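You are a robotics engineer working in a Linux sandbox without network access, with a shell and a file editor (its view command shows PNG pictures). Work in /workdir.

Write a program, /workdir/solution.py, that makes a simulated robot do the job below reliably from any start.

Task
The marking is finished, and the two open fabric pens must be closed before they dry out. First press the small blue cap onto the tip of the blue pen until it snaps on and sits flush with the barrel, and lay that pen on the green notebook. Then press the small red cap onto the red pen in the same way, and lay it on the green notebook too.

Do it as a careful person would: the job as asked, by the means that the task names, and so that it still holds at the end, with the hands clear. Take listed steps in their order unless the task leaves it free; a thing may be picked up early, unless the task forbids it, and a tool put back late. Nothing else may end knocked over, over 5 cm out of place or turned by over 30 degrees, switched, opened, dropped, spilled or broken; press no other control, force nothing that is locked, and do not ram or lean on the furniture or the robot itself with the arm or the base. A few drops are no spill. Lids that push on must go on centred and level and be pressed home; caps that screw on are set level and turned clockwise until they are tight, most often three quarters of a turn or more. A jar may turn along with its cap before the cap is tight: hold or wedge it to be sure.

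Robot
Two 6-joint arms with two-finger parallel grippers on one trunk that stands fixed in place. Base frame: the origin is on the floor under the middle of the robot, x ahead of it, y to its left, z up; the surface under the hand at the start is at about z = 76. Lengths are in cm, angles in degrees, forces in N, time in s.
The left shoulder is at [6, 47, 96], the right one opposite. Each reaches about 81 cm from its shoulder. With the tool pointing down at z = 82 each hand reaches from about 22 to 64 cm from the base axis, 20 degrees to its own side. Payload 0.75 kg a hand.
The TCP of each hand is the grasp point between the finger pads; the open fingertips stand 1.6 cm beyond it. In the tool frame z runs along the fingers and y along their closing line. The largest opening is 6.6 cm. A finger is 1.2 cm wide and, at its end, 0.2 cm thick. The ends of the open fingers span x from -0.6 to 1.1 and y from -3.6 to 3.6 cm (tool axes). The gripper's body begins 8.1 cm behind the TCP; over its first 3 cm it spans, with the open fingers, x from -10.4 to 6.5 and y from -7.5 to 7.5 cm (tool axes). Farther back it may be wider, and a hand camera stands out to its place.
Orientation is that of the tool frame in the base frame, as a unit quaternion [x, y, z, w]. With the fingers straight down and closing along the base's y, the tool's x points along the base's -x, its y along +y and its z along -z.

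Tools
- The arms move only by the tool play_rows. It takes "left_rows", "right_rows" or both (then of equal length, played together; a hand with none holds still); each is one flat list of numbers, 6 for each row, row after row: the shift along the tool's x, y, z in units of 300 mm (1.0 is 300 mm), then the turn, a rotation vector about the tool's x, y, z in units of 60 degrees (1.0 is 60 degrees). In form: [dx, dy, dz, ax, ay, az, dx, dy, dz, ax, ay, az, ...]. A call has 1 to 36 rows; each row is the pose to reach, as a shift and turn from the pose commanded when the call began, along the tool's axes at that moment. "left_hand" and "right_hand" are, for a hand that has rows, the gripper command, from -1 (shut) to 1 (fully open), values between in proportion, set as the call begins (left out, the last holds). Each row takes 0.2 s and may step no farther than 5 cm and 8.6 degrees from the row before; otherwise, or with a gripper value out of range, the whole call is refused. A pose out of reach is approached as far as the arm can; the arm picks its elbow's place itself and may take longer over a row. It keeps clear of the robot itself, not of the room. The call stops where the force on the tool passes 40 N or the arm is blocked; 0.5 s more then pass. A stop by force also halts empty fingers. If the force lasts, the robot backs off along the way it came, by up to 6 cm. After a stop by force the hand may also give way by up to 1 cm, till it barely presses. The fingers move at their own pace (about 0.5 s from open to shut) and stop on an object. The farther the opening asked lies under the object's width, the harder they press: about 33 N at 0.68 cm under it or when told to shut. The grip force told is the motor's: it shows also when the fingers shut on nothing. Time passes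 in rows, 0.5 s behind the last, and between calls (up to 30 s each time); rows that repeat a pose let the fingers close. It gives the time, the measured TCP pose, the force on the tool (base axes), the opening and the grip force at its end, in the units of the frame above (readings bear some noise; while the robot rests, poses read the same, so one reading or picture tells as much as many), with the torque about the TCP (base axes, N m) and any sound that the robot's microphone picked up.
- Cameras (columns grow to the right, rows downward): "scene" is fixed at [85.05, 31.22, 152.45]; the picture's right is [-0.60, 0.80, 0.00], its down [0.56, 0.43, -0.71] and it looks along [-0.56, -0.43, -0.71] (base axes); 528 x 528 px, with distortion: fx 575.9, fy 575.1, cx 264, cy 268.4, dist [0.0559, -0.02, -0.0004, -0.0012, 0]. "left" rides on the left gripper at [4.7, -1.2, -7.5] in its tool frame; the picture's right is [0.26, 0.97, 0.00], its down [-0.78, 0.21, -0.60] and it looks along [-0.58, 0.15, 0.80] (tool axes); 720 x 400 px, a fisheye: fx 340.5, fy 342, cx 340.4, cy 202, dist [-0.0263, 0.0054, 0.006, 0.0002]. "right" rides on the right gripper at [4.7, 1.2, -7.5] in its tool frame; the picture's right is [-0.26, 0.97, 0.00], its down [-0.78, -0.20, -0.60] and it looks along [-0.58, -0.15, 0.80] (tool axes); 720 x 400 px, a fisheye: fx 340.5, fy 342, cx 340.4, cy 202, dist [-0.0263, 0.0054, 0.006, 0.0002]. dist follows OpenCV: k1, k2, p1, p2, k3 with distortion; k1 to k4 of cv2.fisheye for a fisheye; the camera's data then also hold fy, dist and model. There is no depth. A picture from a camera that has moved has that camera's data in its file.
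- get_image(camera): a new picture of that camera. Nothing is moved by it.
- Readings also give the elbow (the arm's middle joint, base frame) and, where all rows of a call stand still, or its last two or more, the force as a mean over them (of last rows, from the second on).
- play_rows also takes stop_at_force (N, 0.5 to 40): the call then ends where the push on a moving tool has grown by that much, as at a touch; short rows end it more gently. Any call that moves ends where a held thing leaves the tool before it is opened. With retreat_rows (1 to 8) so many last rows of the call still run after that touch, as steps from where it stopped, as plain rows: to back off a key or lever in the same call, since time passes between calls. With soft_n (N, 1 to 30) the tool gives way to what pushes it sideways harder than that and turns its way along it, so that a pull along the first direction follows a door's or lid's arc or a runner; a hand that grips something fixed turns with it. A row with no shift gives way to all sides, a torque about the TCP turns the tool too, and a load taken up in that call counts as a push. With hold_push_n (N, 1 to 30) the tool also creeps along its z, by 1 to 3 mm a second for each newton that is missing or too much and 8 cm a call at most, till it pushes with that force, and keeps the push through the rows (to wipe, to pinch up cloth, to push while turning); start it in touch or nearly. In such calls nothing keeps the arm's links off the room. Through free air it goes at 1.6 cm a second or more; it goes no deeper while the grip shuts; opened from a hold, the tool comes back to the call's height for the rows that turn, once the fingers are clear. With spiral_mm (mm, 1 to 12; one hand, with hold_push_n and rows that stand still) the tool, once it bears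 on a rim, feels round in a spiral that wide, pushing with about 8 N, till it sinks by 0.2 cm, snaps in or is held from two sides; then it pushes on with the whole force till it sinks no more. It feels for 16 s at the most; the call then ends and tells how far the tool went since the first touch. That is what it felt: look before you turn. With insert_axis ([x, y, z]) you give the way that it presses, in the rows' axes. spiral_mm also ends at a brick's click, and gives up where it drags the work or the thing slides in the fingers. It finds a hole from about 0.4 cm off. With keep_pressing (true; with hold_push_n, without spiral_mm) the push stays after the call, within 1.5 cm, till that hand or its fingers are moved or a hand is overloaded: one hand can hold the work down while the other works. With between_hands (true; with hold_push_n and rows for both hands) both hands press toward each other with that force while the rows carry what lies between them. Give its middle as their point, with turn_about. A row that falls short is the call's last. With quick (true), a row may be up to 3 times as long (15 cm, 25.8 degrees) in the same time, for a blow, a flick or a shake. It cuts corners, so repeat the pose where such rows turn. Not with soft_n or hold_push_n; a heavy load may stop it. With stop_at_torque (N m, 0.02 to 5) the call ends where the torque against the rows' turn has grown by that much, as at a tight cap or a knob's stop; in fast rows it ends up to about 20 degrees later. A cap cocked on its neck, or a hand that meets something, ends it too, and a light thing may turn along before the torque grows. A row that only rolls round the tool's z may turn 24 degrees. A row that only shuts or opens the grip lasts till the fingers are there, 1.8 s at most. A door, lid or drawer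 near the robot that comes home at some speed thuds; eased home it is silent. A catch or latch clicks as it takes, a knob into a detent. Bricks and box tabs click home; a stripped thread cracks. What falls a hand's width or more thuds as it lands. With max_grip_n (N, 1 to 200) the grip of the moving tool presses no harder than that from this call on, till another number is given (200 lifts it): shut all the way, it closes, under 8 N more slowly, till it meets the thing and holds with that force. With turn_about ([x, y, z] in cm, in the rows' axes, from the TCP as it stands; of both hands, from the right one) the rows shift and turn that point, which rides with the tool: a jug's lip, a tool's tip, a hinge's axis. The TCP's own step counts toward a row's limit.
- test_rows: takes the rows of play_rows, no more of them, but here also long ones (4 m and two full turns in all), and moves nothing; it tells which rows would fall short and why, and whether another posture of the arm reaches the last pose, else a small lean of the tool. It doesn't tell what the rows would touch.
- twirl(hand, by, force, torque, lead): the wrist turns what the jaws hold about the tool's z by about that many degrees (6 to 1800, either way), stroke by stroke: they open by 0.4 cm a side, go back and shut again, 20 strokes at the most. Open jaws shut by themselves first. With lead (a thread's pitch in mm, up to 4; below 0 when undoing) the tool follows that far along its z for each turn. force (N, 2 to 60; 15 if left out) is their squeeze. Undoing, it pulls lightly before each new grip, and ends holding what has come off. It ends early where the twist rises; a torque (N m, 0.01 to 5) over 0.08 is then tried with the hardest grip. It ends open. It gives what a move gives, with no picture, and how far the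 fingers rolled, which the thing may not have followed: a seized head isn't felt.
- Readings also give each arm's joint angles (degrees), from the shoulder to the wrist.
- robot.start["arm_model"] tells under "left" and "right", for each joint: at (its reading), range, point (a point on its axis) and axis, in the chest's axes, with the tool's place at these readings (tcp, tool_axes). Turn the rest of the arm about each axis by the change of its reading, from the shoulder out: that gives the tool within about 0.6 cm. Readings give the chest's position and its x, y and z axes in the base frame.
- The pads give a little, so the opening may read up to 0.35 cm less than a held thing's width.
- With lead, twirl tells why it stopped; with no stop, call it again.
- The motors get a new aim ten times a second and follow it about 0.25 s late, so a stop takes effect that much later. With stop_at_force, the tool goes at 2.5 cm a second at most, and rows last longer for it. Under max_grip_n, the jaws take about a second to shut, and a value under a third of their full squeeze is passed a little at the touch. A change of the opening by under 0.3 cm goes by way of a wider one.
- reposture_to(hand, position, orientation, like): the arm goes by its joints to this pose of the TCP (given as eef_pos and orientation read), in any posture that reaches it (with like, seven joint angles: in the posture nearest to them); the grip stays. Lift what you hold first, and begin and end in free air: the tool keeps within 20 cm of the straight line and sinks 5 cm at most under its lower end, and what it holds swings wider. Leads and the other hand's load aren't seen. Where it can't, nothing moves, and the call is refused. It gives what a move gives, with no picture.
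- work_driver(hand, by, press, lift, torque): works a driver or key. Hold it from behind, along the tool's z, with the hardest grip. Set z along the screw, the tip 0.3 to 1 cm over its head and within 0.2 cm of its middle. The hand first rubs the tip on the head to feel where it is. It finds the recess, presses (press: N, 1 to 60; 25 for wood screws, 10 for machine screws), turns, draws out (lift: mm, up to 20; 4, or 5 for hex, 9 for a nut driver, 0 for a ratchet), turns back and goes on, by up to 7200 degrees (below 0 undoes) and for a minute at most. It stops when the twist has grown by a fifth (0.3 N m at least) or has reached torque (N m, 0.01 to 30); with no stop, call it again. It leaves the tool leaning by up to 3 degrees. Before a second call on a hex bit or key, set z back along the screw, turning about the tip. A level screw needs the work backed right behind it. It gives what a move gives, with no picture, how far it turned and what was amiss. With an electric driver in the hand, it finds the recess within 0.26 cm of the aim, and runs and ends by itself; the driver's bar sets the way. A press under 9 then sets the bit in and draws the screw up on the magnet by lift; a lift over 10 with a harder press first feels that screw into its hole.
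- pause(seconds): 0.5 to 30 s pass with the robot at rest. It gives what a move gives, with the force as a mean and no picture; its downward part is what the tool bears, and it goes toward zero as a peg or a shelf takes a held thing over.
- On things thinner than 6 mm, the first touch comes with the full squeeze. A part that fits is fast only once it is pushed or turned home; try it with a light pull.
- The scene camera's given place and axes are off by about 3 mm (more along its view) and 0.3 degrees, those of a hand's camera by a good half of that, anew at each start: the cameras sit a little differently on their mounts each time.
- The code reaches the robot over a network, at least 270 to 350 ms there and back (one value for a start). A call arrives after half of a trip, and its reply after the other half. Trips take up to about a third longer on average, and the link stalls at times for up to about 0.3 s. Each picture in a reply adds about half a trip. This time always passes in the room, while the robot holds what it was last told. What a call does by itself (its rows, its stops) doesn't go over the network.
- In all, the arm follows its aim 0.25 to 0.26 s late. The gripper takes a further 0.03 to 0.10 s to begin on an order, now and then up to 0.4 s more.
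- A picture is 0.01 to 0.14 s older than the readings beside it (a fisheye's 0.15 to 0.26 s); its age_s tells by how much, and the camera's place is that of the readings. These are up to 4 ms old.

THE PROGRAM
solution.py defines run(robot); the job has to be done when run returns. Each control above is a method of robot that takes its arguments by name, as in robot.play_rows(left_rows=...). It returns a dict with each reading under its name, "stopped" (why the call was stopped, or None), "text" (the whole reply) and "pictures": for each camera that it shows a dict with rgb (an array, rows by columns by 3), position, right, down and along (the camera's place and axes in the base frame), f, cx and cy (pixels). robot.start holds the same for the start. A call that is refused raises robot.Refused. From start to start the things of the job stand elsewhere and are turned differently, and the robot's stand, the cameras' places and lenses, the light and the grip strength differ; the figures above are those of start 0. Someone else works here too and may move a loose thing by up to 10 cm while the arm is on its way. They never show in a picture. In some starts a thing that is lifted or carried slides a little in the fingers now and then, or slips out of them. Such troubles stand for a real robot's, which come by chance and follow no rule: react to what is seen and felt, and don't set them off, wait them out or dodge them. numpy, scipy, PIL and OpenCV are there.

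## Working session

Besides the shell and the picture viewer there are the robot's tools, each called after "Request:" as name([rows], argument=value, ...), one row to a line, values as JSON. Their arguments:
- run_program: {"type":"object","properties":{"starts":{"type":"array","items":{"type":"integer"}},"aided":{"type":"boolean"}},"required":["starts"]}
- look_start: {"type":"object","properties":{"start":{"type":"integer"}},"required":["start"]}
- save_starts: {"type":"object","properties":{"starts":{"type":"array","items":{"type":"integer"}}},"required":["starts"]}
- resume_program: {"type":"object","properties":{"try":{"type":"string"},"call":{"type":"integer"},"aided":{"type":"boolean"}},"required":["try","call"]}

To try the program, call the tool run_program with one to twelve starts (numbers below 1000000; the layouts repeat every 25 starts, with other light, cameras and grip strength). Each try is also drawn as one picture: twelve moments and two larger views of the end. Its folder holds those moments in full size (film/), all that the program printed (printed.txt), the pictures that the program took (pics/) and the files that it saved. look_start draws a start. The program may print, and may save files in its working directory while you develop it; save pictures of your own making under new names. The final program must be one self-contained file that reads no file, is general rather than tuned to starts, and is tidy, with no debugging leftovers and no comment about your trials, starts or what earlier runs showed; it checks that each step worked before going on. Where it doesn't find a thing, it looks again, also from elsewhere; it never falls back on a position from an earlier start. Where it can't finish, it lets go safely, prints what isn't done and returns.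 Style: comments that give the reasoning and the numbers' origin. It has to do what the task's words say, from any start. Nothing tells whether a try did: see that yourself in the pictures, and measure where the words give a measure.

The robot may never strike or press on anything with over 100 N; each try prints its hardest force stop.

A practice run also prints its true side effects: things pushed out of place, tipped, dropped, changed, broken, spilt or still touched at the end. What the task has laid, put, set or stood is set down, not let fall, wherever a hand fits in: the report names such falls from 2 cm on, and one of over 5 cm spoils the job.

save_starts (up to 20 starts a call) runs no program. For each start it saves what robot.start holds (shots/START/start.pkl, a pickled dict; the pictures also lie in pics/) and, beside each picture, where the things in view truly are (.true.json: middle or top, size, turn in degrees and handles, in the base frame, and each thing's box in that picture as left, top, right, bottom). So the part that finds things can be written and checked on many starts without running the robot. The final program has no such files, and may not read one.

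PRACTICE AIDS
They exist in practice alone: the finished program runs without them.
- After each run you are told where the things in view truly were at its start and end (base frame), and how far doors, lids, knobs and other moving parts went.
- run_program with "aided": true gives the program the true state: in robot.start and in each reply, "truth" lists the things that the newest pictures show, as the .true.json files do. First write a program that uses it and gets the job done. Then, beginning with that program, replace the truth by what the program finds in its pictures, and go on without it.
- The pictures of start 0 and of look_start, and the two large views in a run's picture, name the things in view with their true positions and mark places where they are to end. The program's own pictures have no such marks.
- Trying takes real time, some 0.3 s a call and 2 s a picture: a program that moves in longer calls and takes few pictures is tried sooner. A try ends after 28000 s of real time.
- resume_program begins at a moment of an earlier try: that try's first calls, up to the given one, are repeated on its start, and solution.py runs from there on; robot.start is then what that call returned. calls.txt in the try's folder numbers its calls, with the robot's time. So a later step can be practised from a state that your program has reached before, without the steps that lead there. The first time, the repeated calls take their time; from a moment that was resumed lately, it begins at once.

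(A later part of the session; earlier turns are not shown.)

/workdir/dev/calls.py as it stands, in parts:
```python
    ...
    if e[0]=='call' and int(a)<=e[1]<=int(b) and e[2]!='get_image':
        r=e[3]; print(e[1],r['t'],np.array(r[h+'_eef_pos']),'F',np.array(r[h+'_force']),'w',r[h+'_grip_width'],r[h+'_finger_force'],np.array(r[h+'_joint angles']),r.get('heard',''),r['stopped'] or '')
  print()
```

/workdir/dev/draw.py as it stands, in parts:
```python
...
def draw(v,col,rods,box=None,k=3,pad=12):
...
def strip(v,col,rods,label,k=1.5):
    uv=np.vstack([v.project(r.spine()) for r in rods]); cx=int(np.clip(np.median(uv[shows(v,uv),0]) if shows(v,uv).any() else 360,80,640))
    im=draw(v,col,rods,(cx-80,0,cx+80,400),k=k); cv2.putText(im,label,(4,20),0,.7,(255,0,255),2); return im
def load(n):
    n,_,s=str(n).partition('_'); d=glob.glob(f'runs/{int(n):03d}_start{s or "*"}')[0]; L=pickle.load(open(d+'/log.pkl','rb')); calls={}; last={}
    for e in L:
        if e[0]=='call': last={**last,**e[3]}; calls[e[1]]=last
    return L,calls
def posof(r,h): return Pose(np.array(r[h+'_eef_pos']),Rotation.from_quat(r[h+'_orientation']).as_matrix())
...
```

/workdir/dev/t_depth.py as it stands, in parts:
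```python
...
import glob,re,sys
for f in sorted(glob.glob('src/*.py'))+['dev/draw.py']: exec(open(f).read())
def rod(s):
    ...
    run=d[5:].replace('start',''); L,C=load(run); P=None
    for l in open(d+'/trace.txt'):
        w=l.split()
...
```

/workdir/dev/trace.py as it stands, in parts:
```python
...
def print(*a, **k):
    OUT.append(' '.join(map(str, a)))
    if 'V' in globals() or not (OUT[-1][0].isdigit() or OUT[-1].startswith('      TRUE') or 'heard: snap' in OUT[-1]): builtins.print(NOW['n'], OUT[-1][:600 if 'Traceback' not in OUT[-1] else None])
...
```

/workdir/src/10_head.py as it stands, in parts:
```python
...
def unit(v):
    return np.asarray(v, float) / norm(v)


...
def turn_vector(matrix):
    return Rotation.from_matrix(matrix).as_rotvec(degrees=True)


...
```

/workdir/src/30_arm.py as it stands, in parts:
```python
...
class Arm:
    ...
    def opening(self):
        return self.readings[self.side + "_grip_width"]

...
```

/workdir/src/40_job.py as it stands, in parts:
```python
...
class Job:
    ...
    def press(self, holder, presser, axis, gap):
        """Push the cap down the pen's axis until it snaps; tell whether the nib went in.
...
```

```bash
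cd /workdir && cat > dev/press.py <<'E'
"""python3 dev/press.py pattern [v]: how the presses went"""
import glob,re,sys
for f in sorted(glob.glob('src/*.py'))+['dev/draw.py']: exec(open(f).read())
np.set_printoptions(precision=1)
for d in sorted(glob.glob('runs/'+sys.argv[1])):
    if not glob.glob(d+'/trace.txt'): continue
    run=d[5:].replace('start',''); L,C=load(run)
    for l in open(d+'/trace.txt'):
        if 'paired' in l: a=int(l.split()[0]); last=re.sub(' +',' ',l.split('OFF')[1].strip())
        if ' press ' in l:
            w=l.split(); b=int(w[0]); h,p=w[3:5]; ax=unit(np.array(re.search(r'\[([^]]*)\] (\S+)',l).group(1).split(),float)); gap=float(re.search(r'\] (\S+)',l).group(1))
            H0,P0=posof(C[a],h),posof(C[a],p); snap=[e[1] for e in L if e[0]=='call' and a<e[1]<=b and 'snap' in str(e[3].get('heard'))]
            for n in (range(a+1,b+1) if len(sys.argv)>2 else (snap+[b])[:1]):
                H,P=posof(C[n],h),posof(C[n],p); adv=((P0.p-H0.p)-(P.p-H.p))@ax
                print(run,n,'snap' if n in snap else '    ',f'{adv-gap:.2f}/{.5*(n-a)-adv:.1f}','H',H.p-H0.p,turn_vector(H0.R.T@H.R),'P',P.p-P0.p,turn_vector(H0.R.T@P.R@P0.R.T@H0.R),'F',C[n][h+'_force'][2],C[n][p+'_force'][2],C[n][h+'_grip_width'],C[n][h+'_finger_force'],last if len(sys.argv)<3 else '')
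E
python3 dev/press.py '01[23]*' | cut -c1-210; python3 dev/press.py 013_start14 v | head -30
```

```text
012_10 53 snap 2.10/1.7 H [ 0.   0.2 -1.6] [-0.1  1.8  0.1] P [ 0.4 -0.6 -4.7] [-0.3  0.3  0.3] F -5.0 13.8 0.9 24.7 [-0.01 0.01 -0. ] gap 1.16 ang [-1.92 0.06 -0.23]
012_10 186      -0.26/1.6 H [ 0.   0.1 -1.3] [-0.2  1.3 -0.2] P [ 0.2 -0.1 -2.2] [-0.1  0.2  0.5] F -3.4 13.1 0.9 24.8 [ 0.04 -0.06 0.01] gap 1.19 ang [-1.92 -0.01 -0.15]
012_10 210      -0.32/2.0 H [-0.   0.1 -1.4] [-0.1  1.4 -0. ] P [ 0.2 -0.  -2.4] [-0.2  0.3  0.8] F -3.5 13.5 0.9 25.5 [-0.01 -0.07 0. ] gap 1.36 ang [ 0.27 0.79 -0.06]
012_10 233      -0.28/1.7 H [ 0.   0.1 -1.4] [-0.1  1.5 -0.1] P [ 0.2  0.  -2.2] [-0.1  0.3  0.6] F -4.3 13.4 0.9 24.5 [ 0.11 -0.12 0.02] gap 1.04 ang [-2.21 0.15 -0.18]
012_10 258      -0.29/1.9 H [-0.   0.1 -1.4] [-0.   1.5  0.1] P [ 0.2 -0.2 -2.4] [-0.   0.4  0.8] F -3.4 13.8 0.9 25.7 [ 0.07 -0.09 0.01] gap 1.35 ang [-0.07 0.15 -0.02]
012_10 281      -0.32/1.7 H [ 0.   0.1 -1.4] [ 0.   1.6 -0.2] P [ 0.2 -0.1 -2.2] [-0.   0.2  0.5] F -4.6 14.3 0.9 25.1 [ 0.02 -0.03 0. ] gap 1.12 ang [-0.48 1.19 -0.14]
012_11 59 snap 2.13/2.7 H [ 0.8  0.6 -1.5] [-1.   1.7 -0.5] P [ 0.9  0.8 -4.8] [0.2 0.3 1.3] F -4.7 16.2 0.9 28.8 [-0.02 0.14 0.02] gap 1.21 ang [1.02 0.84 0.24]
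012_13 60 snap 2.03/2.6 H [ 0.2  0.2 -1.3] [-0.2  1.4 -0. ] P [ 0.1  0.  -4.7] [-0.1  0.6  1.2] F -3.6 13.6 0.88 31.7 [ 0.06 -0.03 0. ] gap 1.42 ang [0.75 0.6 0.01]
012_14 54 snap 2.21/5.8 H [-0.1  0.4 -3.9] [-0.   4.3  0.1] P [ 0.1 -0.4 -7.1] [-0.6  1.4  2.3] F -12.8 26.4 0.9 30.7 [-0.01 0.05 -0.01] gap 1.03 ang [-0.9 -1.97 0.25]
012_8 60 snap 1.96/3.4 H [ 0.4  0.3 -1.5] [-0.6  1.7 -0.3] P [ 0.5  0.  -4.6] [-0.4  1.2  1.9] F -3.5 15.0 0.9 24.2 [0.12 0.05 0.01] gap 1.15 ang [-0.6 -0.48 -0.06]
013_11 54 snap 2.29/2.9 H [ 0.7  0.5 -2. ] [-0.3  1.8 -0.3] P [ 0.8  0.7 -5.6] [0.  0.6 1.2] F -5.5 16.7 0.9 29.1 [-0.01 0.01 -0. ] gap 1.32 ang [ 0.39 -0.33 0. ]
013_11 151 snap 2.38/2.0 H [ 0.4  0.3 -1.4] [-0.7  1.5 -0.3] P [ 0.3  0.1 -5.5] [0.1 0.2 0.7] F -4.3 15.1 0.9 28.4 [0.11 0.13 0.01] gap 1.62 ang [-0.24 -0.47 -0.02]
013_12 66 snap 2.62/6.0 H [ 0.1  0.5 -3.6] [-0.   3.9 -0.1] P [ 0.3 -0.3 -7. ] [-0.3  1.7  3. ] F -10.4 24.9 0.9 24.8 [ 0.03 0.14 -0.02] gap 0.92 ang [-0.91 2.31 -0.33]
013_12 173 snap 2.45/4.6 H [ 0.   0.4 -2.9] [-0.3  3.2 -0.1] P [ 0.2 -0.3 -6.3] [-0.3  1.2  2.4] F -8.8 21.5 0.9 23.3 [-0.02 0.13 -0.01] gap 0.99 ang [-0.42 1.71 -0.21]
013_13 65 snap 2.52/5.1 H [ 0.5  0.6 -3.2] [-0.7  3.5 -0.1] P [ 0.7  0.1 -7.1] [-0.3  1.8  2.4] F -9.0 24.6 0.88 32.0 [ 0.06 -0.1 0.01] gap 1.38 ang [-0.01 0.39 -0.04]
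013_13 157 snap 2.79/3.1 H [ 0.4  0.4 -2.3] [-0.5  2.3 -0.2] P [ 0.3  0.4 -6.2] [0.3 0.3 0.8] F -5.1 18.0 0.88 31.6 [0.05 0.02 0. ] gap 1.12 ang [ 2.37 3.64 -0.01]
013_14 70      4.72/8.6 H [ 0.1  1.  -5.8] [-0.5  6.4 -0.3] P [  0.7  -0.8 -11.5] [-0.2  2.7  3.9] F -16.5 34.7 0.9 31.2 [ 0.05 0.08 -0.01] gap 1.16 ang [-0.23 -0.39 0.06]
013_14 188 snap 2.62/6.7 H [ 0.   0.6 -4.1] [-0.1  4.5  0.1] P [ 0.1  0.  -7.9] [-0.2  2.   3.5] F -4.5 27.9 0.89 31.3 [ 0. 0.02 -0. ] gap 1.21 ang [ 1.21 1. -0.11]
013_14 299 snap 2.28/6.3 H [ 0.2  0.6 -3.8] [-0.3  4.1  0.3] P [ 0.3 -0.2 -7.4] [-0.6  2.4  3.5] F -10.9 28.3 0.89 31.1 [-0.06 -0.07 0.01] gap 1.41 ang [ 1.95 1.43 -0.2 ]
013_15 57 snap 3.15/2.2 H [ 0.1  0.2 -1.6] [-0.2  1.8  0. ] P [ 0.  -0.2 -5.9] [-0.1  0.7  0.8] F -4.1 16.0 0.93 21.0 [ 0.08 0.04 -0. ] gap 1.12 ang [-1.23 -1.01 0.05]
013_15 149 snap 2.35/3.8 H [ 0.1  0.3 -2.4] [-0.5  2.4 -0. ] P [ 0.3 -0.2 -5.6] [-0.2  0.9  1.8] F -7.0 18.7 0.93 20.9 [-0.07 0.12 -0.01] gap 0.90 ang [-0.49 0.52 -0.05]
013_16 59 snap 2.63/3.5 H [ 0.1  0.3 -2.2] [-0.2  2.3 -0.2] P [ 0.2 -0.2 -6.1] [-0.3  1.   1.7] F -6.3 17.1 0.92 23.9 [ 0.08 0.14 -0.01] gap 1.37 ang [-1.65 -1.77 0.09]
013_16 156 snap 1.94/2.1 H [ 0.1  0.2 -1.4] [-0.2  1.5 -0.1] P [ 0.1 -0.3 -4.8] [-0.2  0.3  0.7] F -3.5 14.6 0.92 24.7 [-0.04 -0. 0. ] gap 1.47 ang [-0.22 -0.49 0.04]
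013_17 69 snap 3.00/7.6 H [ 0.5  1.1 -5.1] [-0.9  5.6 -0.5] P [ 0.7  1.1 -9. ] [0.  1.5 3.5] F -15.2 32.2 0.91 32.8 [0.1 0.08 0. ] gap 0.88 ang [-1.95 1.21 -0.03]
013_17 164 snap 2.43/2.3 H [ 0.3  0.3 -1.4] [-0.5  1.3 -0.3] P [ 0.3  0.3 -5.2] [0.  0.3 0.8] F -4.0 14.2 0.88 32.9 [-0. 0. 0.] gap 1.29 ang [0.56 0.01 0.01]
013_5 131 snap 2.34/1.7 H [ 0.3  0.2 -1.1] [-0.5  1.1 -0.1] P [-0.   0.3 -4.9] [0.4 0.3 0.8] F 0.1 13.0 0.69 32.8 [-0.04 0.08 0.01] gap 1.43 ang [-1.58 -1.53 -0.05]
013_5 261 snap 2.81/5.2 H [ 0.5  0.6 -3.2] [-0.8  3.5 -0.5] P [ 0.4  0.4 -7.5] [-0.1  1.1  2.7] F -3.2 22.7 0.89 33.2 [ 0.03 -0.02 -0. ] gap 1.53 ang [ 1.49 2.34 -0.07]
013_8 60 snap 2.14/2.4 H [ 0.5  0.3 -1.6] [-0.6  1.7 -0.5] P [ 0.7  0.  -5.2] [0.1 0.3 0.7] F -3.0 16.0 0.9 23.7 [ 0.01 0.06 -0. ] gap 1.47 ang [-0.18 -0.73 0.01]
013_8 160 snap 2.31/2.6 H [ 0.5  0.4 -1.6] [-0.6  1.7 -0.2] P [ 0.7 -0.1 -5. ] [-0.3  0.9  1. ] F -3.4 15.2 0.9 24.0 [-0.01 0.1 -0.01] gap 1.10 ang [-0.77 -0.99 -0.04]
013_14 42      -0.76/0.1 H [-0.  0.  0.] [ 0.  -0.1  0. ] P [ 0.   0.  -0.4] [-0.   0.1  0. ] F 4.5 7.5 0.89 30.7 
013_14 43      -0.16/-0.0 H [-0.  0. -0.] [0. 0. 0.] P [-0.  -0.1 -1. ] [-0.1 -0.  -0.1] F 5.3 7.8 0.89 30.9 
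013_14 44      0.35/-0.0 H [-0.  0. -0.] [ 0.1 -0.1 -0. ] P [ 0.  -0.2 -1.5] [-0.2  0.1 -0. ] F 3.7 6.4 0.89 31.0 
013_14 45      0.75/0.1 H [-0.  0. -0.] [0. 0. 0.] P [ 0.  -0.3 -1.9] [ 0.  0. -0.] F 4.6 7.3 0.89 31.0 
013_14 46      1.25/0.1 H [-0.   0.  -0.1] [0. 0. 0.] P [ 0.  -0.4 -2.4] [ 0.  0. -0.] F 3.7 7.9 0.89 30.7 
013_14 47      1.72/0.1 H [ 0. -0. -0.] [-0.1  0.  -0.1] P [ 0.  -0.5 -2.9] [-0.   0.1  0. ] F 4.0 7.3 0.89 30.8 
013_14 48      2.05/0.3 H [ 0.1  0.  -0.1] [-0.1  0.  -0.1] P [ 0.1 -0.5 -3.3] [-0.   0.2  0.1] F 2.8 8.6 0.89 30.8 
013_14 49      2.08/0.8 H [ 0.1  0.1 -0.5] [-0.   0.4 -0.1] P [ 0.1 -0.5 -3.7] [-0.2  0.2  0.2] F 0.8 10.2 0.89 30.8 
013_14 50      2.10/1.2 H [ 0.1  0.1 -0.8] [-0.2  0.7 -0.1] P [ 0.1 -0.5 -4. ] [-0.3  0.4  0.5] F -1.1 12.0 0.89 31.5 
013_14 51      2.13/1.7 H [ 0.   0.1 -1.2] [-0.2  1.1 -0.2] P [ 0.1 -0.6 -4.4] [-0.2  0.4  0.6] F -1.5 12.7 0.89 31.1 
013_14 52      2.15/2.2 H [ 0.1  0.1 -1.5] [-0.2  1.6 -0.1] P [ 0.1 -0.6 -4.8] [-0.3  0.6  0.9] F -3.9 15.7 0.89 31.2 
013_14 53      2.24/2.6 H [ 0.1  0.2 -1.8] [-0.2  1.9 -0.1] P [ 0.1 -0.6 -5.1] [-0.3  0.7  0.9] F -5.1 15.9 0.89 31.4 
013_14 54      2.24/3.1 H [ 0.   0.2 -2.2] [-0.2  2.3 -0.1] P [ 0.1 -0.6 -5.5] [-0.4  0.8  1.3] F -4.7 16.4 0.89 30.7 
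013_14 55      2.29/3.5 H [ 0.   0.3 -2.5] [-0.3  2.7 -0.1] P [ 0.1 -0.6 -5.9] [-0.4  1.   1.4] F -7.1 19.2 0.89 31.4 
013_14 56      2.28/4.1 H [ 0.1  0.3 -2.8] [-0.3  2.9 -0. ] P [ 0.1 -0.6 -6.2] [-0.5  1.2  1.6] F -8.2 21.3 0.89 30.8 
013_14 57      2.29/4.6 H [ 0.1  0.4 -3.1] [-0.2  3.4 -0.1] P [ 0.1 -0.6 -6.5] [-0.5  1.3  1.8] F -9.0 22.5 0.89 31.3 
013_14 58      2.33/5.0 H [ 0.1  0.4 -3.4] [-0.4  3.6 -0.1] P [ 0.2 -0.6 -6.8] [-0.5  1.5  2.1] F -9.9 24.1 0.89 30.6 
013_14 59      2.34/5.5 H [ 0.1  0.5 -3.7] [-0.4  4.  -0.1] P [ 0.2 -0.6 -7.1] [-0.5  1.7  2.4] F -11.1 26.6 0.9 31.4 
013_14 60      2.36/6.0 H [ 0.1  0.5 -4. ] [-0.3  4.5 -0. ] P [ 0.2 -0.5 -7.4] [-0.5  1.8  2.6] F -12.5 27.7 0.9 30.8 
013_14 61      2.44/6.4 H [ 0.1  0.6 -4.2] [-0.4  4.6 -0.1] P [ 0.3 -0.5 -7.7] [-0.5  2.   2.9] F -13.2 29.2 0.9 31.2 
013_14 62      2.45/6.9 H [ 0.1  0.6 -4.5] [-0.5  4.9 -0. ] P [ 0.3 -0.5 -8. ] [-0.5  2.2  3.2] F -14.8 30.0 0.9 30.8 
013_14 63      2.50/7.3 H [ 0.1  0.7 -4.8] [-0.4  5.4 -0.1] P [ 0.3 -0.5 -8.3] [-0.5  2.3  3.5] F -14.5 30.9 0.9 30.4 
013_14 64      2.57/7.8 H [ 0.1  0.8 -5.1] [-0.5  5.5 -0.1] P [ 0.4 -0.6 -8.6] [-0.3  2.6  3.7] F -15.8 32.5 0.9 30.9 
013_14 65      2.74/8.1 H [ 0.   0.8 -5.3] [-0.5  5.8 -0.2] P [ 0.5 -0.7 -9. ] [-0.3  2.6  3.8] F -17.2 34.4 0.9 30.7 
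013_14 66      2.99/8.3 H [ 0.1  0.8 -5.5] [-0.6  5.9 -0.3] P [ 0.6 -0.7 -9.4] [-0.2  2.6  3.9] F -16.5 34.0 0.9 30.9 
013_14 67      3.46/8.4 H [ 0.1  0.9 -5.6] [-0.5  6.1 -0.3] P [  0.6  -0.7 -10. ] [-0.2  2.6  3.9] F -15.6 34.9 0.9 30.9 
013_14 68      3.92/8.4 H [ 0.1  0.9 -5.7] [-0.6  6.2 -0.3] P [  0.6  -0.8 -10.5] [-0.2  2.7  3.9] F -17.8 33.8 0.9 31.3 
013_14 69      4.30/8.5 H [ 0.1  1.  -5.7] [-0.6  6.3 -0.3] P [  0.7  -0.8 -11. ] [-0.2  2.6  3.8] F -16.4 34.7 0.89 30.6 
013_14 70      4.72/8.6 H [ 0.1  1.  -5.8] [-0.5  6.4 -0.3] P [  0.7  -0.8 -11.5] [-0.2  2.7  3.9] F -16.5 34.7 0.9 31.2 
013_14 168      -0.77/0.1 H [ 0. -0. -0.] [0. 0. 0.] P [ 0.   0.  -0.5] [-0.1  0.1  0.1] F 2.4 7.1 0.89 30.7 Exception ignored on flushing sys.stdout:
BrokenPipeError: [Errno 32] Broken pipe
```

```bash
cd /workdir && cat > /tmp/q.py <<'E'
import glob,re,sys
for f in sorted(glob.glob('src/*.py'))+['dev/draw.py']: exec(open(f).read())
np.set_printoptions(precision=1); rows=[]
for d in sorted(glob.glob('runs/'+sys.argv[1])):
    if not glob.glob(d+'/trace.txt'): continue
    run=d[5:].replace('start',''); L,C=load(run)
    for l in open(d+'/trace.txt'):
        if 'paired' in l: a=int(l.split()[0]); last=re.sub(' +',' ',l.split('ang')[1].strip())
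        if ' press ' in l:
            w=l.split(); b=int(w[0]); h,p=w[3:5]; ax=unit(np.array(re.search(r'\[([^]]*)\] (\S+)',l).group(1).split(),float))
            H0,P0=posof(C[a],h),posof(C[a],p); snap=[e[1] for e in L if e[0]=='call' and a<e[1]<=b and 'snap' in str(e[3].get('heard'))]
            if not snap and run!='013_14': continue
            n=(snap+[b])[0]; H,P=posof(C[n],h),posof(C[n],p); adv=((P0.p-H0.p)-(P.p-H.p))@ax
            T=sorted([o for o in C[a]['truth'] if 'pen' in o['name'] and o['centre'][2]>80],key=lambda o:o['centre'][2])
            dv=unit(np.array(T[-1]['centre'])-T[0]['centre'])
            rows.append((round(.5*(n-a)-adv,1),run,a,'pen',T[0]['tilt'],'cap',T[-1]['tilt'],'line',np.degrees(dv[:2]),'read axis',np.degrees(ax[:2]),'presser',np.degrees(-P0.R[:2,2]),last))
for r in sorted(rows,key=lambda r:r[0]): print(*r)
print(T[0])
E
python3 /tmp/q.py '01*'
```

```text
1.3 010_4 51 pen 11 cap 12 line [-6.4  8.9] read axis [-10.9  10.9] presser [-11.   11.7] [-0.47 0.42 -0.18]
1.5 010_6 152 pen 4 cap 5 line [-0.6  3.1] read axis [-4.   5.2] presser [-3.8  5.3] [ 0.27 0.41 -0.02]
1.6 011_3 127 pen 7 cap 5 line [-2.5  6.9] read axis [1.7 4. ] presser [-0.6  1.6] [-0.15 0. 0. ]
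1.7 012_10 43 pen 11 cap 13 line [-5.2  9.7] read axis [-5.1 10.9] presser [-8.8  9.3] [-1.92 0.06 -0.23]
1.7 013_5 120 pen 6 cap 6 line [ 3.6 -3.6] read axis [ 2.9 -3.4] presser [ 0.5 -5.6] [-1.58 -1.53 -0.05]
1.8 011_2 37 pen 3 cap 3 line [0.6 3.2] read axis [-0.6  4.6] presser [-1.6  3. ] [ 0.96 0.75 -0.07]
1.8 011_3 36 pen 3 cap 2 line [0.  4.4] read axis [3.4 0. ] presser [ 2.4 -0.3] [ 1.41 2.38 -0.16]
2.0 013_11 139 pen 1 cap 3 line [1.2 1.2] read axis [-1.7 -1.1] presser [-6.1 -5.2] [-0.24 -0.47 -0.02]
2.1 011_2 132 pen 5 cap 5 line [-0.6  5.6] read axis [-2.3  6.9] presser [-4.5  4.6] [ 0.74 0.77 -0.07]
2.1 011_9 158 pen 4 cap 3 line [-0.6  3.1] read axis [-2.9  4. ] presser [-4.5  2.4] [0.15 0.01 0.01]
2.1 013_16 145 pen 6 cap 3 line [1.3 5. ] read axis [-0.6  5.7] presser [-2.7  3.5] [-0.22 -0.49 0.04]
2.2 013_15 44 pen 5 cap 4 line [1.2 4. ] read axis [-0.6  5.1] presser [-1.6  4.1] [-1.23 -1.01 0.05]
2.3 010_6 45 pen 1 cap 4 line [-0.6  1.3] read axis [-1.7  2.9] presser [-0.9  4.6] [ 0.74 1.68 -0.09]
2.3 010_7 44 pen 4 cap 3 line [-1.9 -2.6] read axis [-4.  -3.4] presser [-3.9 -1.5] [0.18 1.38 0.07]
2.3 011_9 44 pen 2 cap 3 line [-0.7  2.6] read axis [-2.3  3.4] presser [-4.8  1. ] [ 0.98 1.59 -0.08]
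2.3 013_17 152 pen 0 cap 2 line [-0.6 -0.6] read axis [-1.1 -1.1] presser [-1.9 -2. ] [0.56 0.01 0.01]
2.4 013_8 48 pen 3 cap 5 line [-3.1  3.1] read axis [-8.   3.4] presser [-8.9  2.1] [-0.18 -0.73 0.01]
2.6 010_7 135 pen 5 cap 4 line [-1.9 -3.8] read axis [-4.  -4.6] presser [-3. -4.] [0.56 0.57 0.08]
2.6 012_13 48 pen 2 cap 1 line [1.2 1.9] read axis [-1.7  0. ] presser [-1.2  0.7] [0.75 0.6 0.01]
2.6 013_8 148 pen 5 cap 6 line [-3.1  4.4] read axis [-8.   4.6] presser [-9.1  3.7] [-0.77 -0.99 -0.04]
2.7 012_11 47 pen 2 cap 6 line [ 0.  -0.6] read axis [-7.5 -8. ] presser [-14.1 -15.7] [1.02 0.84 0.24]
2.9 013_11 41 pen 2 cap 4 line [ 0.6 -0.6] read axis [-4.6 -5.2] presser [-12.6 -13.4] [ 0.39 -0.33 0. ]
3.0 010_4 160 pen 4 cap 4 line [-2.6  2. ] read axis [-7.4  4.6] presser [-6.3  5.2] [0.91 0.29 0.08]
3.0 011_8 43 pen 3 cap 4 line [-2.6  2.6] read axis [-8.   2.9] presser [-7.1  4. ] [0.84 0.53 0.08]
3.1 013_13 143 pen 3 cap 4 line [2.4 0. ] read axis [-0.  -2.3] presser [-2.8 -3.7] [ 2.37 3.64 -0.01]
3.4 012_8 47 pen 3 cap 5 line [-2.   2.6] read axis [-7.5  2.9] presser [-8.3  2.5] [-0.6 -0.48 -0.06]
3.5 013_16 44 pen 6 cap 3 line [0.6 4.2] read axis [-0.6  5.1] presser [-2.6  2.9] [-1.65 -1.77 0.09]
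3.8 013_15 135 pen 5 cap 3 line [0.  4.5] read axis [-0.6  4. ] presser [-3.9  1.7] [-0.49 0.52 -0.05]
4.6 013_12 157 pen 5 cap 6 line [-0.6  6.3] read axis [-0.6  5.8] presser [-4.8  3.9] [-0.42 1.71 -0.21]
5.1 013_13 47 pen 8 cap 9 line [-1.8  7.3] read axis [-4.   5.7] presser [-9.   1.4] [-0.01 0.39 -0.04]
5.2 013_5 242 pen 3 cap 3 line [ 2.3 -0.6] read axis [ 1.1 -0.6] presser [-3.1 -3.4] [ 1.49 2.34 -0.07]
5.8 012_14 36 pen 8 cap 4 line [0.6 7.1] read axis [-1.1  9.1] presser [-4.4  4.9] [-0.9 -1.97 0.25]
6.0 013_12 47 pen 6 cap 8 line [-0.6  7. ] read axis [-0.6  6.3] presser [-4.7  6.3] [-0.91 2.31 -0.33]
6.3 013_14 279 pen 8 cap 8 line [1.2 6.2] read axis [-2.3  8.6] presser [-10.2   0.6] [ 1.95 1.43 -0.2 ]
6.7 013_14 167 pen 5 cap 2 line [3.  1.8] read axis [0.6 4.6] presser [-3.2  0.6] [ 1.21 1. -0.11]
7.6 013_17 46 pen 2 cap 3 line [ 0.  -0.6] read axis [-0.6 -2.3] presser [-3.5 -1.5] [-1.95 1.21 -0.03]
8.6 013_14 41 pen 8 cap 6 line [0.6 7.7] read axis [-1.7  9.8] presser [-4.6  7.1] [-0.23 -0.39 0.06]
{'name': 'red fabric pen', 'centre': [32.8, -19.3, 90.6], 'size': [1.1, 1.0, 13.5], 'yaw': -70.0, 'tilt': 5, 'foot_top_z': [83.9, 97.4]}
```

```bash
cd /workdir && ls && wc -l src/*.py && cat src/10_head.py src/20_vision.py
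```

```text
dev
pics
runs
shots
solution.py
src
start0
  124 src/10_head.py
  293 src/20_vision.py
  244 src/30_arm.py
  573 src/40_job.py
 1234 total
"""Cap the blue and then the red fabric pen and lay each on the green notebook.

One hand takes the pen and holds it tip up; the other sets the cap on from above
and presses until the snap is heard, then takes the barrel and lays the pen down.

The hands truly lie millimetres and degrees from where they are read, but that
offset hardly changes over a short way. So every fine move aims at what the
hand's own camera has just measured, and the readings only steer the last bit.
Lengths are in cm and angles in degrees.
"""
from collections import namedtuple
from contextlib import suppress
from itertools import product

import cv2
import numpy as np
from numpy.linalg import norm
from scipy import ndimage
from scipy.linalg import block_diag
from scipy.spatial.transform import Rotation

TABLE = 76.0              # height of the work surface, from the robot's description
BOOK_TOP = TABLE + 1.35   # the notebook is 21 x 15.5 x 1.35
BOOK_SIZE = np.array([21.0, 15.5])
X, Y, UP = np.eye(3)
# Where a barrel sits in the fingers: in line with the middle of their tapered tips
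# (x = -0.1 to 0.8 in the pictures) and a little over its radius behind them (z = 1.6).
PADS = np.array([0.35, 0.0, 0.9])

# Pens and caps are bodies of revolution, given as convex parts, each a list of
# (place along the axis, radius) as measured in close-ups. The axis runs from
# tail to tip, and in a cap from its mouth to its closed end.
NIB, SHOULDER, CAP_HALF, CAP_RADIUS = 6.75, 4.1, 1.7, 0.65
CAPPED_MIDDLE = (SHOULDER + 2 * CAP_HALF - NIB) / 2
BARREL = [(-NIB, 0.4), (-6.55, 0.55), (SHOULDER, 0.55)]
SHAPES = {
    "pen": [BARREL, [(3.0, 0.4), (5.5, 0.4), (6.25, 0.12)], [(5.5, 0.1), (NIB, 0.08)]],
    "cap": [[(-CAP_HALF, CAP_RADIUS), (CAP_HALF, CAP_RADIUS)]],
    "capped": [BARREL, [(SHOULDER, CAP_RADIUS), (SHOULDER + 2 * CAP_HALF, CAP_RADIUS)]],
}
MOUTH = [(-CAP_HALF, CAP_RADIUS)]


class Setback(Exception):
    """A step did not work; the job goes on from what the hands now hold."""


class Stop(Setback):
    """The robot itself has ended a move, as at a knock."""


class Shortfall(Setback):
    """An arm could not take a pose on its way."""


# ---------------------------------------------------------------- geometry

def unit(v):
    return np.asarray(v, float) / norm(v)


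def flat(v):
    """The horizontal part of a vector."""
    return np.array([v[0], v[1], 0.0])


def across(v, axis):
    """The part of v at right angles to a unit axis."""
    return v - axis * (v @ axis)


def turn(vector):
    return Rotation.from_rotvec(vector, degrees=True).as_matrix()


def turn_vector(matrix):
    return Rotation.from_matrix(matrix).as_rotvec(degrees=True)


def axes(first, second):
    """Right-handed axes (as columns): the first as given, the second as near as can be."""
    first = unit(first)
    second = unit(across(np.asarray(second, float), first))
    return np.column_stack([first, second, np.cross(first, second)])


class Pose(namedtuple("Pose", "p R")):
    """A tool's place and axes."""

    def shifted(self, by):
        return Pose(self.p + by, self.R)

    def backed(self, by):
        return self.shifted(-by * self.R[:, 2])


class Rod(namedtuple("Rod", "kind middle axis")):
    """A pen, a cap or a capped pen, in the base frame or in a tool's frame."""

    def at(self, place):
        return self.middle + place * self.axis

    def in_tool(self, pose):
        return Rod(self.kind, pose.R.T @ (self.middle - pose.p), pose.R.T @ self.axis)

    def in_base(self, pose):
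        return Rod(self.kind, pose.p + pose.R @ self.middle, pose.R @ self.axis)

    def changed(self, change):
        return Rod(self.kind, self.middle + change[:3], unit(self.axis + change[3:]))

    def reversed(self):
        return Rod(self.kind, self.at(2 * CAPPED_MIDDLE * (self.kind == "capped")), -self.axis)

    def spine(self):
        """Points along the axis from end to end."""
        parts = SHAPES[self.kind]
        return np.linspace(self.at(parts[0][0][0]), self.at(parts[-1][-1][0]), 15)

    @property
    def stands(self):
        return abs(self.axis[2]) > 0.7


# ------------------------------------------------------------------ seeing

# A pixel has a colour if that channel exceeds both others by a share of itself
# plus a floor for the grain, or by the ceiling (pale, glossy spots). Red needs
# the largest share because the room is warm in tone; glare bleaches the notebook.
COLOURS = {"red": (0, 0.28, 4, 55), "green": (1, 0.04, 9, 20), "blue": (2, 0.2, 4, 40)}

# How well a rod explains a picture: the share of the colour near it that lies inside
# its silhouette, the share of the silhouette that has that colour, and the fit's cost.
Match = namedtuple("Match", "rod agrees filled cost")


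def peak(image, size):
    return ndimage.maximum_filter(image, size)


def closed(mask, size):
    brush = cv2.getStructuringElement(cv2.MORPH_ELLIPSE, (size, size))
    return cv2.morphologyEx(mask.astype(np.uint8), cv2.MORPH_CLOSE, brush) > 0


def pure_red(rgb, excess):
    """Where red has as much blue in it as green, judged against the picture's greys.

    As a share of the red's excess, crimson cloth has 0.15 or more blue over, wood 0.45 under.
    """
    _, green, blue = np.moveaxis(rgb + 1, 2, 0)
    top = rgb.max(axis=2)
    grey = (np.ptp(rgb, axis=2) < 0.35 * top) & (top > 25) & (top < 230)
    cast = np.quantile(np.append((blue / green)[grey], 1), 0.8)   # most greys here are warm
    tint = blue / cast - green
    return ndimage.binary_opening((tint > -0.45 * excess) & (tint < 0.12 * excess))


class View:
    """A picture with its camera."""

    def __init__(self, picture):
        self.rgb = np.asarray(picture["rgb"])
        self.eye = np.array(picture["position"], float)
        self.R = axes(picture["right"], picture["down"])
        self.f = picture["f"]
        self.K = np.array([[self.f, 0, picture["cx"]],
                           [0, picture.get("fy", self.f), picture["cy"]], [0, 0, 1.0]])
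        self.dist = np.array(picture.get("dist", np.zeros(5)), float)
        self.lens = cv2.fisheye if picture.get("model") == "fisheye" else cv2
        self.masks = {}

    def project(self, points):
        local = (np.reshape(points, (-1, 3)) - self.eye) @ self.R
        none = np.zeros(3)
        return self.lens.projectPoints(local[:, None], none, none, self.K, self.dist)[0][:, 0]

    def rays(self, pixels):
        pixels = np.array(pixels, float).reshape(-1, 1, 2)
        plane = self.lens.undistortPoints(pixels, self.K, self.dist)[:, 0]
        rays = np.column_stack([plane, np.ones(len(plane))]) @ self.R.T
        return rays / norm(rays, axis=1, keepdims=True)

    def at_height(self, pixels, z):
        rays = self.rays(pixels)
        return self.eye + rays * ((z - self.eye[2]) / np.minimum(rays[:, 2:], -0.05))

    def mask(self, colour):
        if colour not in self.masks:
            channel, share, floor, ceiling = COLOURS[colour]
            rgb = cv2.GaussianBlur(self.rgb.astype(np.float32), (0, 0), 0.9)
            excess = rgb[..., channel] - np.delete(rgb, channel, axis=2).max(axis=2)
            mask = excess > np.minimum(share * rgb[..., channel] + floor, ceiling)
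            if colour == "red":
                mask &= pure_red(rgb, excess)
            if colour == "green":   # the notebook is bright, its glow on the fingers dim
                mask &= rgb[..., channel] > 90
            # A blurred edge truly lies where the colour has fallen to about half.
            mask &= excess > 0.5 * peak(excess, 5)
            # What a pen throws on the fingers beside it has a fifth of its colour.
            mask &= excess > 0.22 * peak(excess, 61)
            mask = closed(mask, 5)
            if self.lens is cv2.fisheye and colour != "green":
                # Close by, a rod's width tells its depth, so all of it has to count: the blue
                # that pales toward the edges, and glints and lettering up to 21 pixels wide.
                bright = rgb.max(axis=2) > 70
                if colour == "blue":
                    mask |= bright & peak(mask, 15) & (excess > np.maximum(6, peak(excess, 3) / 2))
                mask |= bright & ndimage.binary_fill_holes(closed(mask, 21))
            self.masks[colour] = mask.astype(np.uint8)
        return self.masks[colour]

    def shows(self, colour, point):
        """Whether the picture has a colour at a point in space."""
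        return ndimage.map_coordinates(self.mask(colour), self.project(point).T[::-1], order=0)[0] > 0

    def outlines(self, colour):
        """The border pixels of each patch of a colour."""
        found = cv2.findContours(self.mask(colour), cv2.RETR_EXTERNAL, cv2.CHAIN_APPROX_NONE)[0]
        return [outline[:, 0] for outline in found if cv2.contourArea(outline) >= 12]


SUPPORT_ANGLES = np.radians(np.linspace(-90, 90, 13))


def clearance(eye, rays, rod, parts=None):
    """By how many cm each ray misses the rod, or some parts of it (a hit: below 0).

    Seen along a ray, each ring of the rod is an ellipse and a convex part is their
    hull; the distance to a hull is the largest one over its supporting lines.
    """
    offset = eye - rod.middle
    cos = rays @ rod.axis
    sin = np.sqrt(np.maximum(1 - cos ** 2, 1e-6))
    beside = np.abs(rays @ np.cross(rod.axis, offset)) / sin
    along = (offset @ rod.axis - cos * (rays @ offset)) / sin
    c, s = np.cos(SUPPORT_ANGLES)[:, None], np.sin(SUPPORT_ANGLES)[:, None]
    ray_reach = c * beside + s * along
    ring_shift, ring_reach = s * sin, np.sqrt(c ** 2 + (s * cos) ** 2)

    def to_part(part):
        reach = np.max([place * ring_shift + radius * ring_reach for place, radius in part], axis=0)
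        return (ray_reach - reach).max(axis=0)

    return np.min([to_part(part) for part in parts or SHAPES[rod.kind]], axis=0)


class Evidence:
    """What the pixels within some reach of one or two guessed rods say about them."""

    # The cost of a square cm of colour left outside the silhouette, where being off the
    # guess by one sigma costs 1: clear edges then win, faint ones leave the guess alone.
    TRUST = 30

    def __init__(self, view, colour, guesses, reach):
        spines = np.vstack([rod.spine() for rod in guesses])
        pixel_size = np.zeros(view.rgb.shape[:2], np.float32)   # in cm, where a rod may be
        for centre, size in zip(view.project(spines), norm(spines - view.eye, axis=1) / view.f):
            centre = np.clip(centre, -2000, 2000).astype(int).tolist()
            cv2.circle(pixel_size, centre, int((reach + 0.8) / size), float(size), -1)
        pixel_size[0, 0] = size   # never none
        # An even scatter (the R2 pattern) of 6000 pixels stands for them all.
        row, column = np.nonzero(pixel_size)
        share = min(1.0, 6000 / len(row))
        chosen = (0.7549 * row + 0.5698 * column) % 1 < share
        pixels = row[chosen], column[chosen]
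        self.eye, self.rays = view.eye, view.rays(np.column_stack(pixels[::-1]))
        self.pixel = pixel_size[pixels]
        self.coloured = view.mask(colour)[pixels] > 0
        self.cover = (view.mask("green")[pixels] > 0) | (view.rgb[pixels][:, 1] > 225)
        bright = np.clip((view.rgb[pixels].max(axis=1) - 50.0) / 60, 0, 1)
        # Two layers: the silhouette, and a cap's mouth, which shows as a black disc. Other
        # colours say less than the rod's own (fingers, glints), and dark ones least (shadow).
        self.wanted = np.array([self.coloured, ~self.coloured & (bright == 0)], float)
        weights = [np.where(self.coloured, 1.0, 0.15 + 0.35 * bright), np.where(self.coloured, 0.4, 0.25)]
        self.weights = self.pixel * np.sqrt(np.array(weights) * self.TRUST / share)
        self.known = {}

    def misses(self, rod):
        """Each ray's clearance from a rod and from its mouth; a fit asks for many twice."""
        key = rod.kind, *rod.middle, *rod.axis
            self.known[key] = misses = np.full(self.wanted.shape, np.inf)
            misses[0] = clearance(self.eye, self.rays, rod)
            if rod.kind == "cap" and (self.eye - rod.at(-CAP_HALF)) @ rod.axis < 0:
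                misses[1] = clearance(self.eye, self.rays, rod, [MOUTH])

    def misfits(self, rods, blur):
        """Each pixel's weighted error, for silhouettes with an edge blurred by some cm."""
        # Masks come out half a pixel too wide, and the heavier weight inside would push
        # the edge out by about a third of the blur.
        misses = np.min([self.misses(rod) for rod in rods], axis=0) - self.pixel / 2
        inside = 0.5 - 0.5 * np.tanh(misses / np.maximum(blur, self.pixel) - 0.3)
        return (self.weights * (inside - self.wanted)).ravel()

    def judge(self, rod, cost=0.0, hidden_by=None):
        miss = self.misses(rod)[0]
        if hidden_by:
            miss = np.where(self.misses(hidden_by)[0] < 0.05, np.inf, miss)
        near, on, inside = (np.sum(self.coloured & (miss < by)) for by in (1, 0.05 + self.pixel, 0))
        return Match(rod, on / (1 + near), inside / (1 + np.sum(miss < 0)), cost)

    def on_cover(self, rod):
        """Whether all round the rod is the notebook's green, or its white lettering and glare."""
        ring = np.abs(self.misses(rod)[0] - 0.6) < 0.3
        return np.sum(self.cover & ring) > 0.75 * np.sum(ring)


def leeway(rod, shift, tilt, normal=UP, shift_normal=None, tilt_normal=None):
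    """How far a guess may be off (one sigma), with other figures along a normal if given.

    The six rows are the changes of the rod's middle and axis for five parameters.
    """
    along = np.outer(normal, normal)
    spread = np.zeros((6, 5))
    spread[:3, :3] = shift * (np.eye(3) - along) + (shift_normal or shift) * along
    sideways = axes(rod.axis, np.eye(3)[np.argmin(np.abs(rod.axis))])[:, 1:]
    tilts = tilt * (np.eye(3) - along) + (tilt_normal or tilt) * along
    spread[3:, 3:] = np.radians(tilts) @ sideways
    return spread


def fit(misfits, count, probes):
    """The parameters (each expected at 0, sigma 1) with the least misfit, and its cost.

    The first five are also started from the best two of so many random probes.
    """
    def cost(x, blur):
        return np.sum(misfits(x, blur) ** 2) + x @ x

    def refine(x, blurs):
        for blur in blurs:
            misfit = misfits(x, blur)
            slope = np.array([misfits(x + d, blur) - misfit for d in 0.005 * np.eye(count)]) / 0.005
            # Against a sharp mask, Gauss-Newton steps come out half as long again.
            x = x - np.linalg.solve(1.6 * slope @ slope.T + np.eye(count), slope @ misfit + x)
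        return x

    scatter = np.random.default_rng(0).normal(size=(probes, count)) * (np.arange(count) < 5)
    tries = [np.zeros(count)] + sorted(scatter, key=lambda x: cost(x, 0.3))[:2]
    best = min((refine(x, (0.3, 0.2, 0.15, 0.12, 0.1)) for x in tries), key=lambda x: cost(x, 0.1))
    best = refine(best, (0.1, 0.07, 0.07, 0.05, 0.05, 0.04, 0.04))
    return best, cost(best, 0.04)


def locate(evidence, guess, spread, probes=0):
    """Find a rod within the leeway of a guess."""
    best, cost = fit(lambda x, blur: evidence.misfits([guess.changed(spread @ x)], blur), 5, probes)
    return evidence.judge(guess.changed(spread @ best), cost)


def resting_match(view, colour, kind, outline, ground=TABLE):
    """The resting rod of a kind that best explains a patch; or None."""
    points = view.at_height(outline, ground + 0.55)
    way = np.linalg.svd(points - points.mean(axis=0), full_matrices=False)[2][0]
    spans = (points - points.mean(axis=0)) @ np.column_stack([way, np.cross(way, UP)])
    length, width = np.ptp(spans, axis=0)
    middle = points.mean(axis=0) + way * (spans[:, 0].max() - length / 2)
    # Seen from aside, a standing cap covers up to 9 of the table behind it.
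    if not (0.6 < width < 3.5 and (1 < length < 9 if kind == "cap" else 10 < length < 19)):
        return None
    guesses = [Rod(kind, middle, way), Rod(kind, middle, -way)]
    evidence = Evidence(view, colour, guesses[:1], 1.5)
    if ground == TABLE and evidence.on_cover(guesses[0]):
        return resting_match(view, colour, kind, outline, BOOK_TOP)
    if kind == "cap":
        guesses.append(Rod(kind, view.at_height(outline.mean(axis=0), ground + CAP_HALF)[0], UP))
    # Height and level are known but for the camera's own error.
    matches = [locate(evidence, guess, leeway(guess, 1.0, 3 if guess.stands else 15, UP, 0.4, 3))
               for guess in guesses]
    # From afar, a standing cap looks like one that lies pointing away; it is the likelier.
    return min(matches, key=lambda match: match.cost - 3 * match.rod.stands)


def resting_rods(view, colour, kind, near, reach):
    """The rods of a colour and kind that rest within reach of a point, the nearest first."""
    matches = [resting_match(view, colour, kind, outline) for outline in view.outlines(colour)]
    rods = [m.rod for m in matches if m and m.agrees > 0.85 and m.filled > 0.6]
    rods.sort(key=lambda rod: norm(rod.middle - near))
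    return [rod for rod in rods if norm(rod.middle - near) < reach]


class Book(namedtuple("Book", "middle R size area")):
    """The rectangle round the area that has been seen of the notebook, its long side first."""

    @classmethod
    def around(cls, points):
        area = cv2.contourArea(cv2.convexHull(points[:, :2].astype(np.float32)))

        def boxed(yaw):
            R = turn(yaw * UP)
            low, high = (points @ R).min(axis=0), (points @ R).max(axis=0)
            return cls(R @ (low + high) / 2, R, (high - low)[:2], area)

        def waste(book):
            # Three corners fit two equal boxes; the one along the diagonal is too long.
            return np.prod(book.size + 3 * np.maximum(book.size - BOOK_SIZE, 0))

        return min(map(boxed, range(0, 180, 2)), key=waste)

    @property
    def whole(self):
        """Whether all four corners have been seen; its sides make it look 0.8 larger."""
        return np.abs(self.size - BOOK_SIZE - 0.8).max() < 2 and self.area > 0.8 * np.prod(self.size)

    def margins(self, points):
        """How far inside the edge each point lies."""
        return (BOOK_SIZE / 2 - np.abs((points - self.middle) @ self.R)[:, :2]).min(axis=1)


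def green_points(view):
    """The border of all green on the table; the notebook's sides show below its top."""
    patches = [view.at_height(outline, BOOK_TOP - 0.5) for outline in view.outlines("green")]
    patches = [p for p in patches if np.ptp(p, axis=0).max() > 3 and np.abs(p).max() < 110]
    return np.vstack(patches + [np.empty((0, 3))])
```

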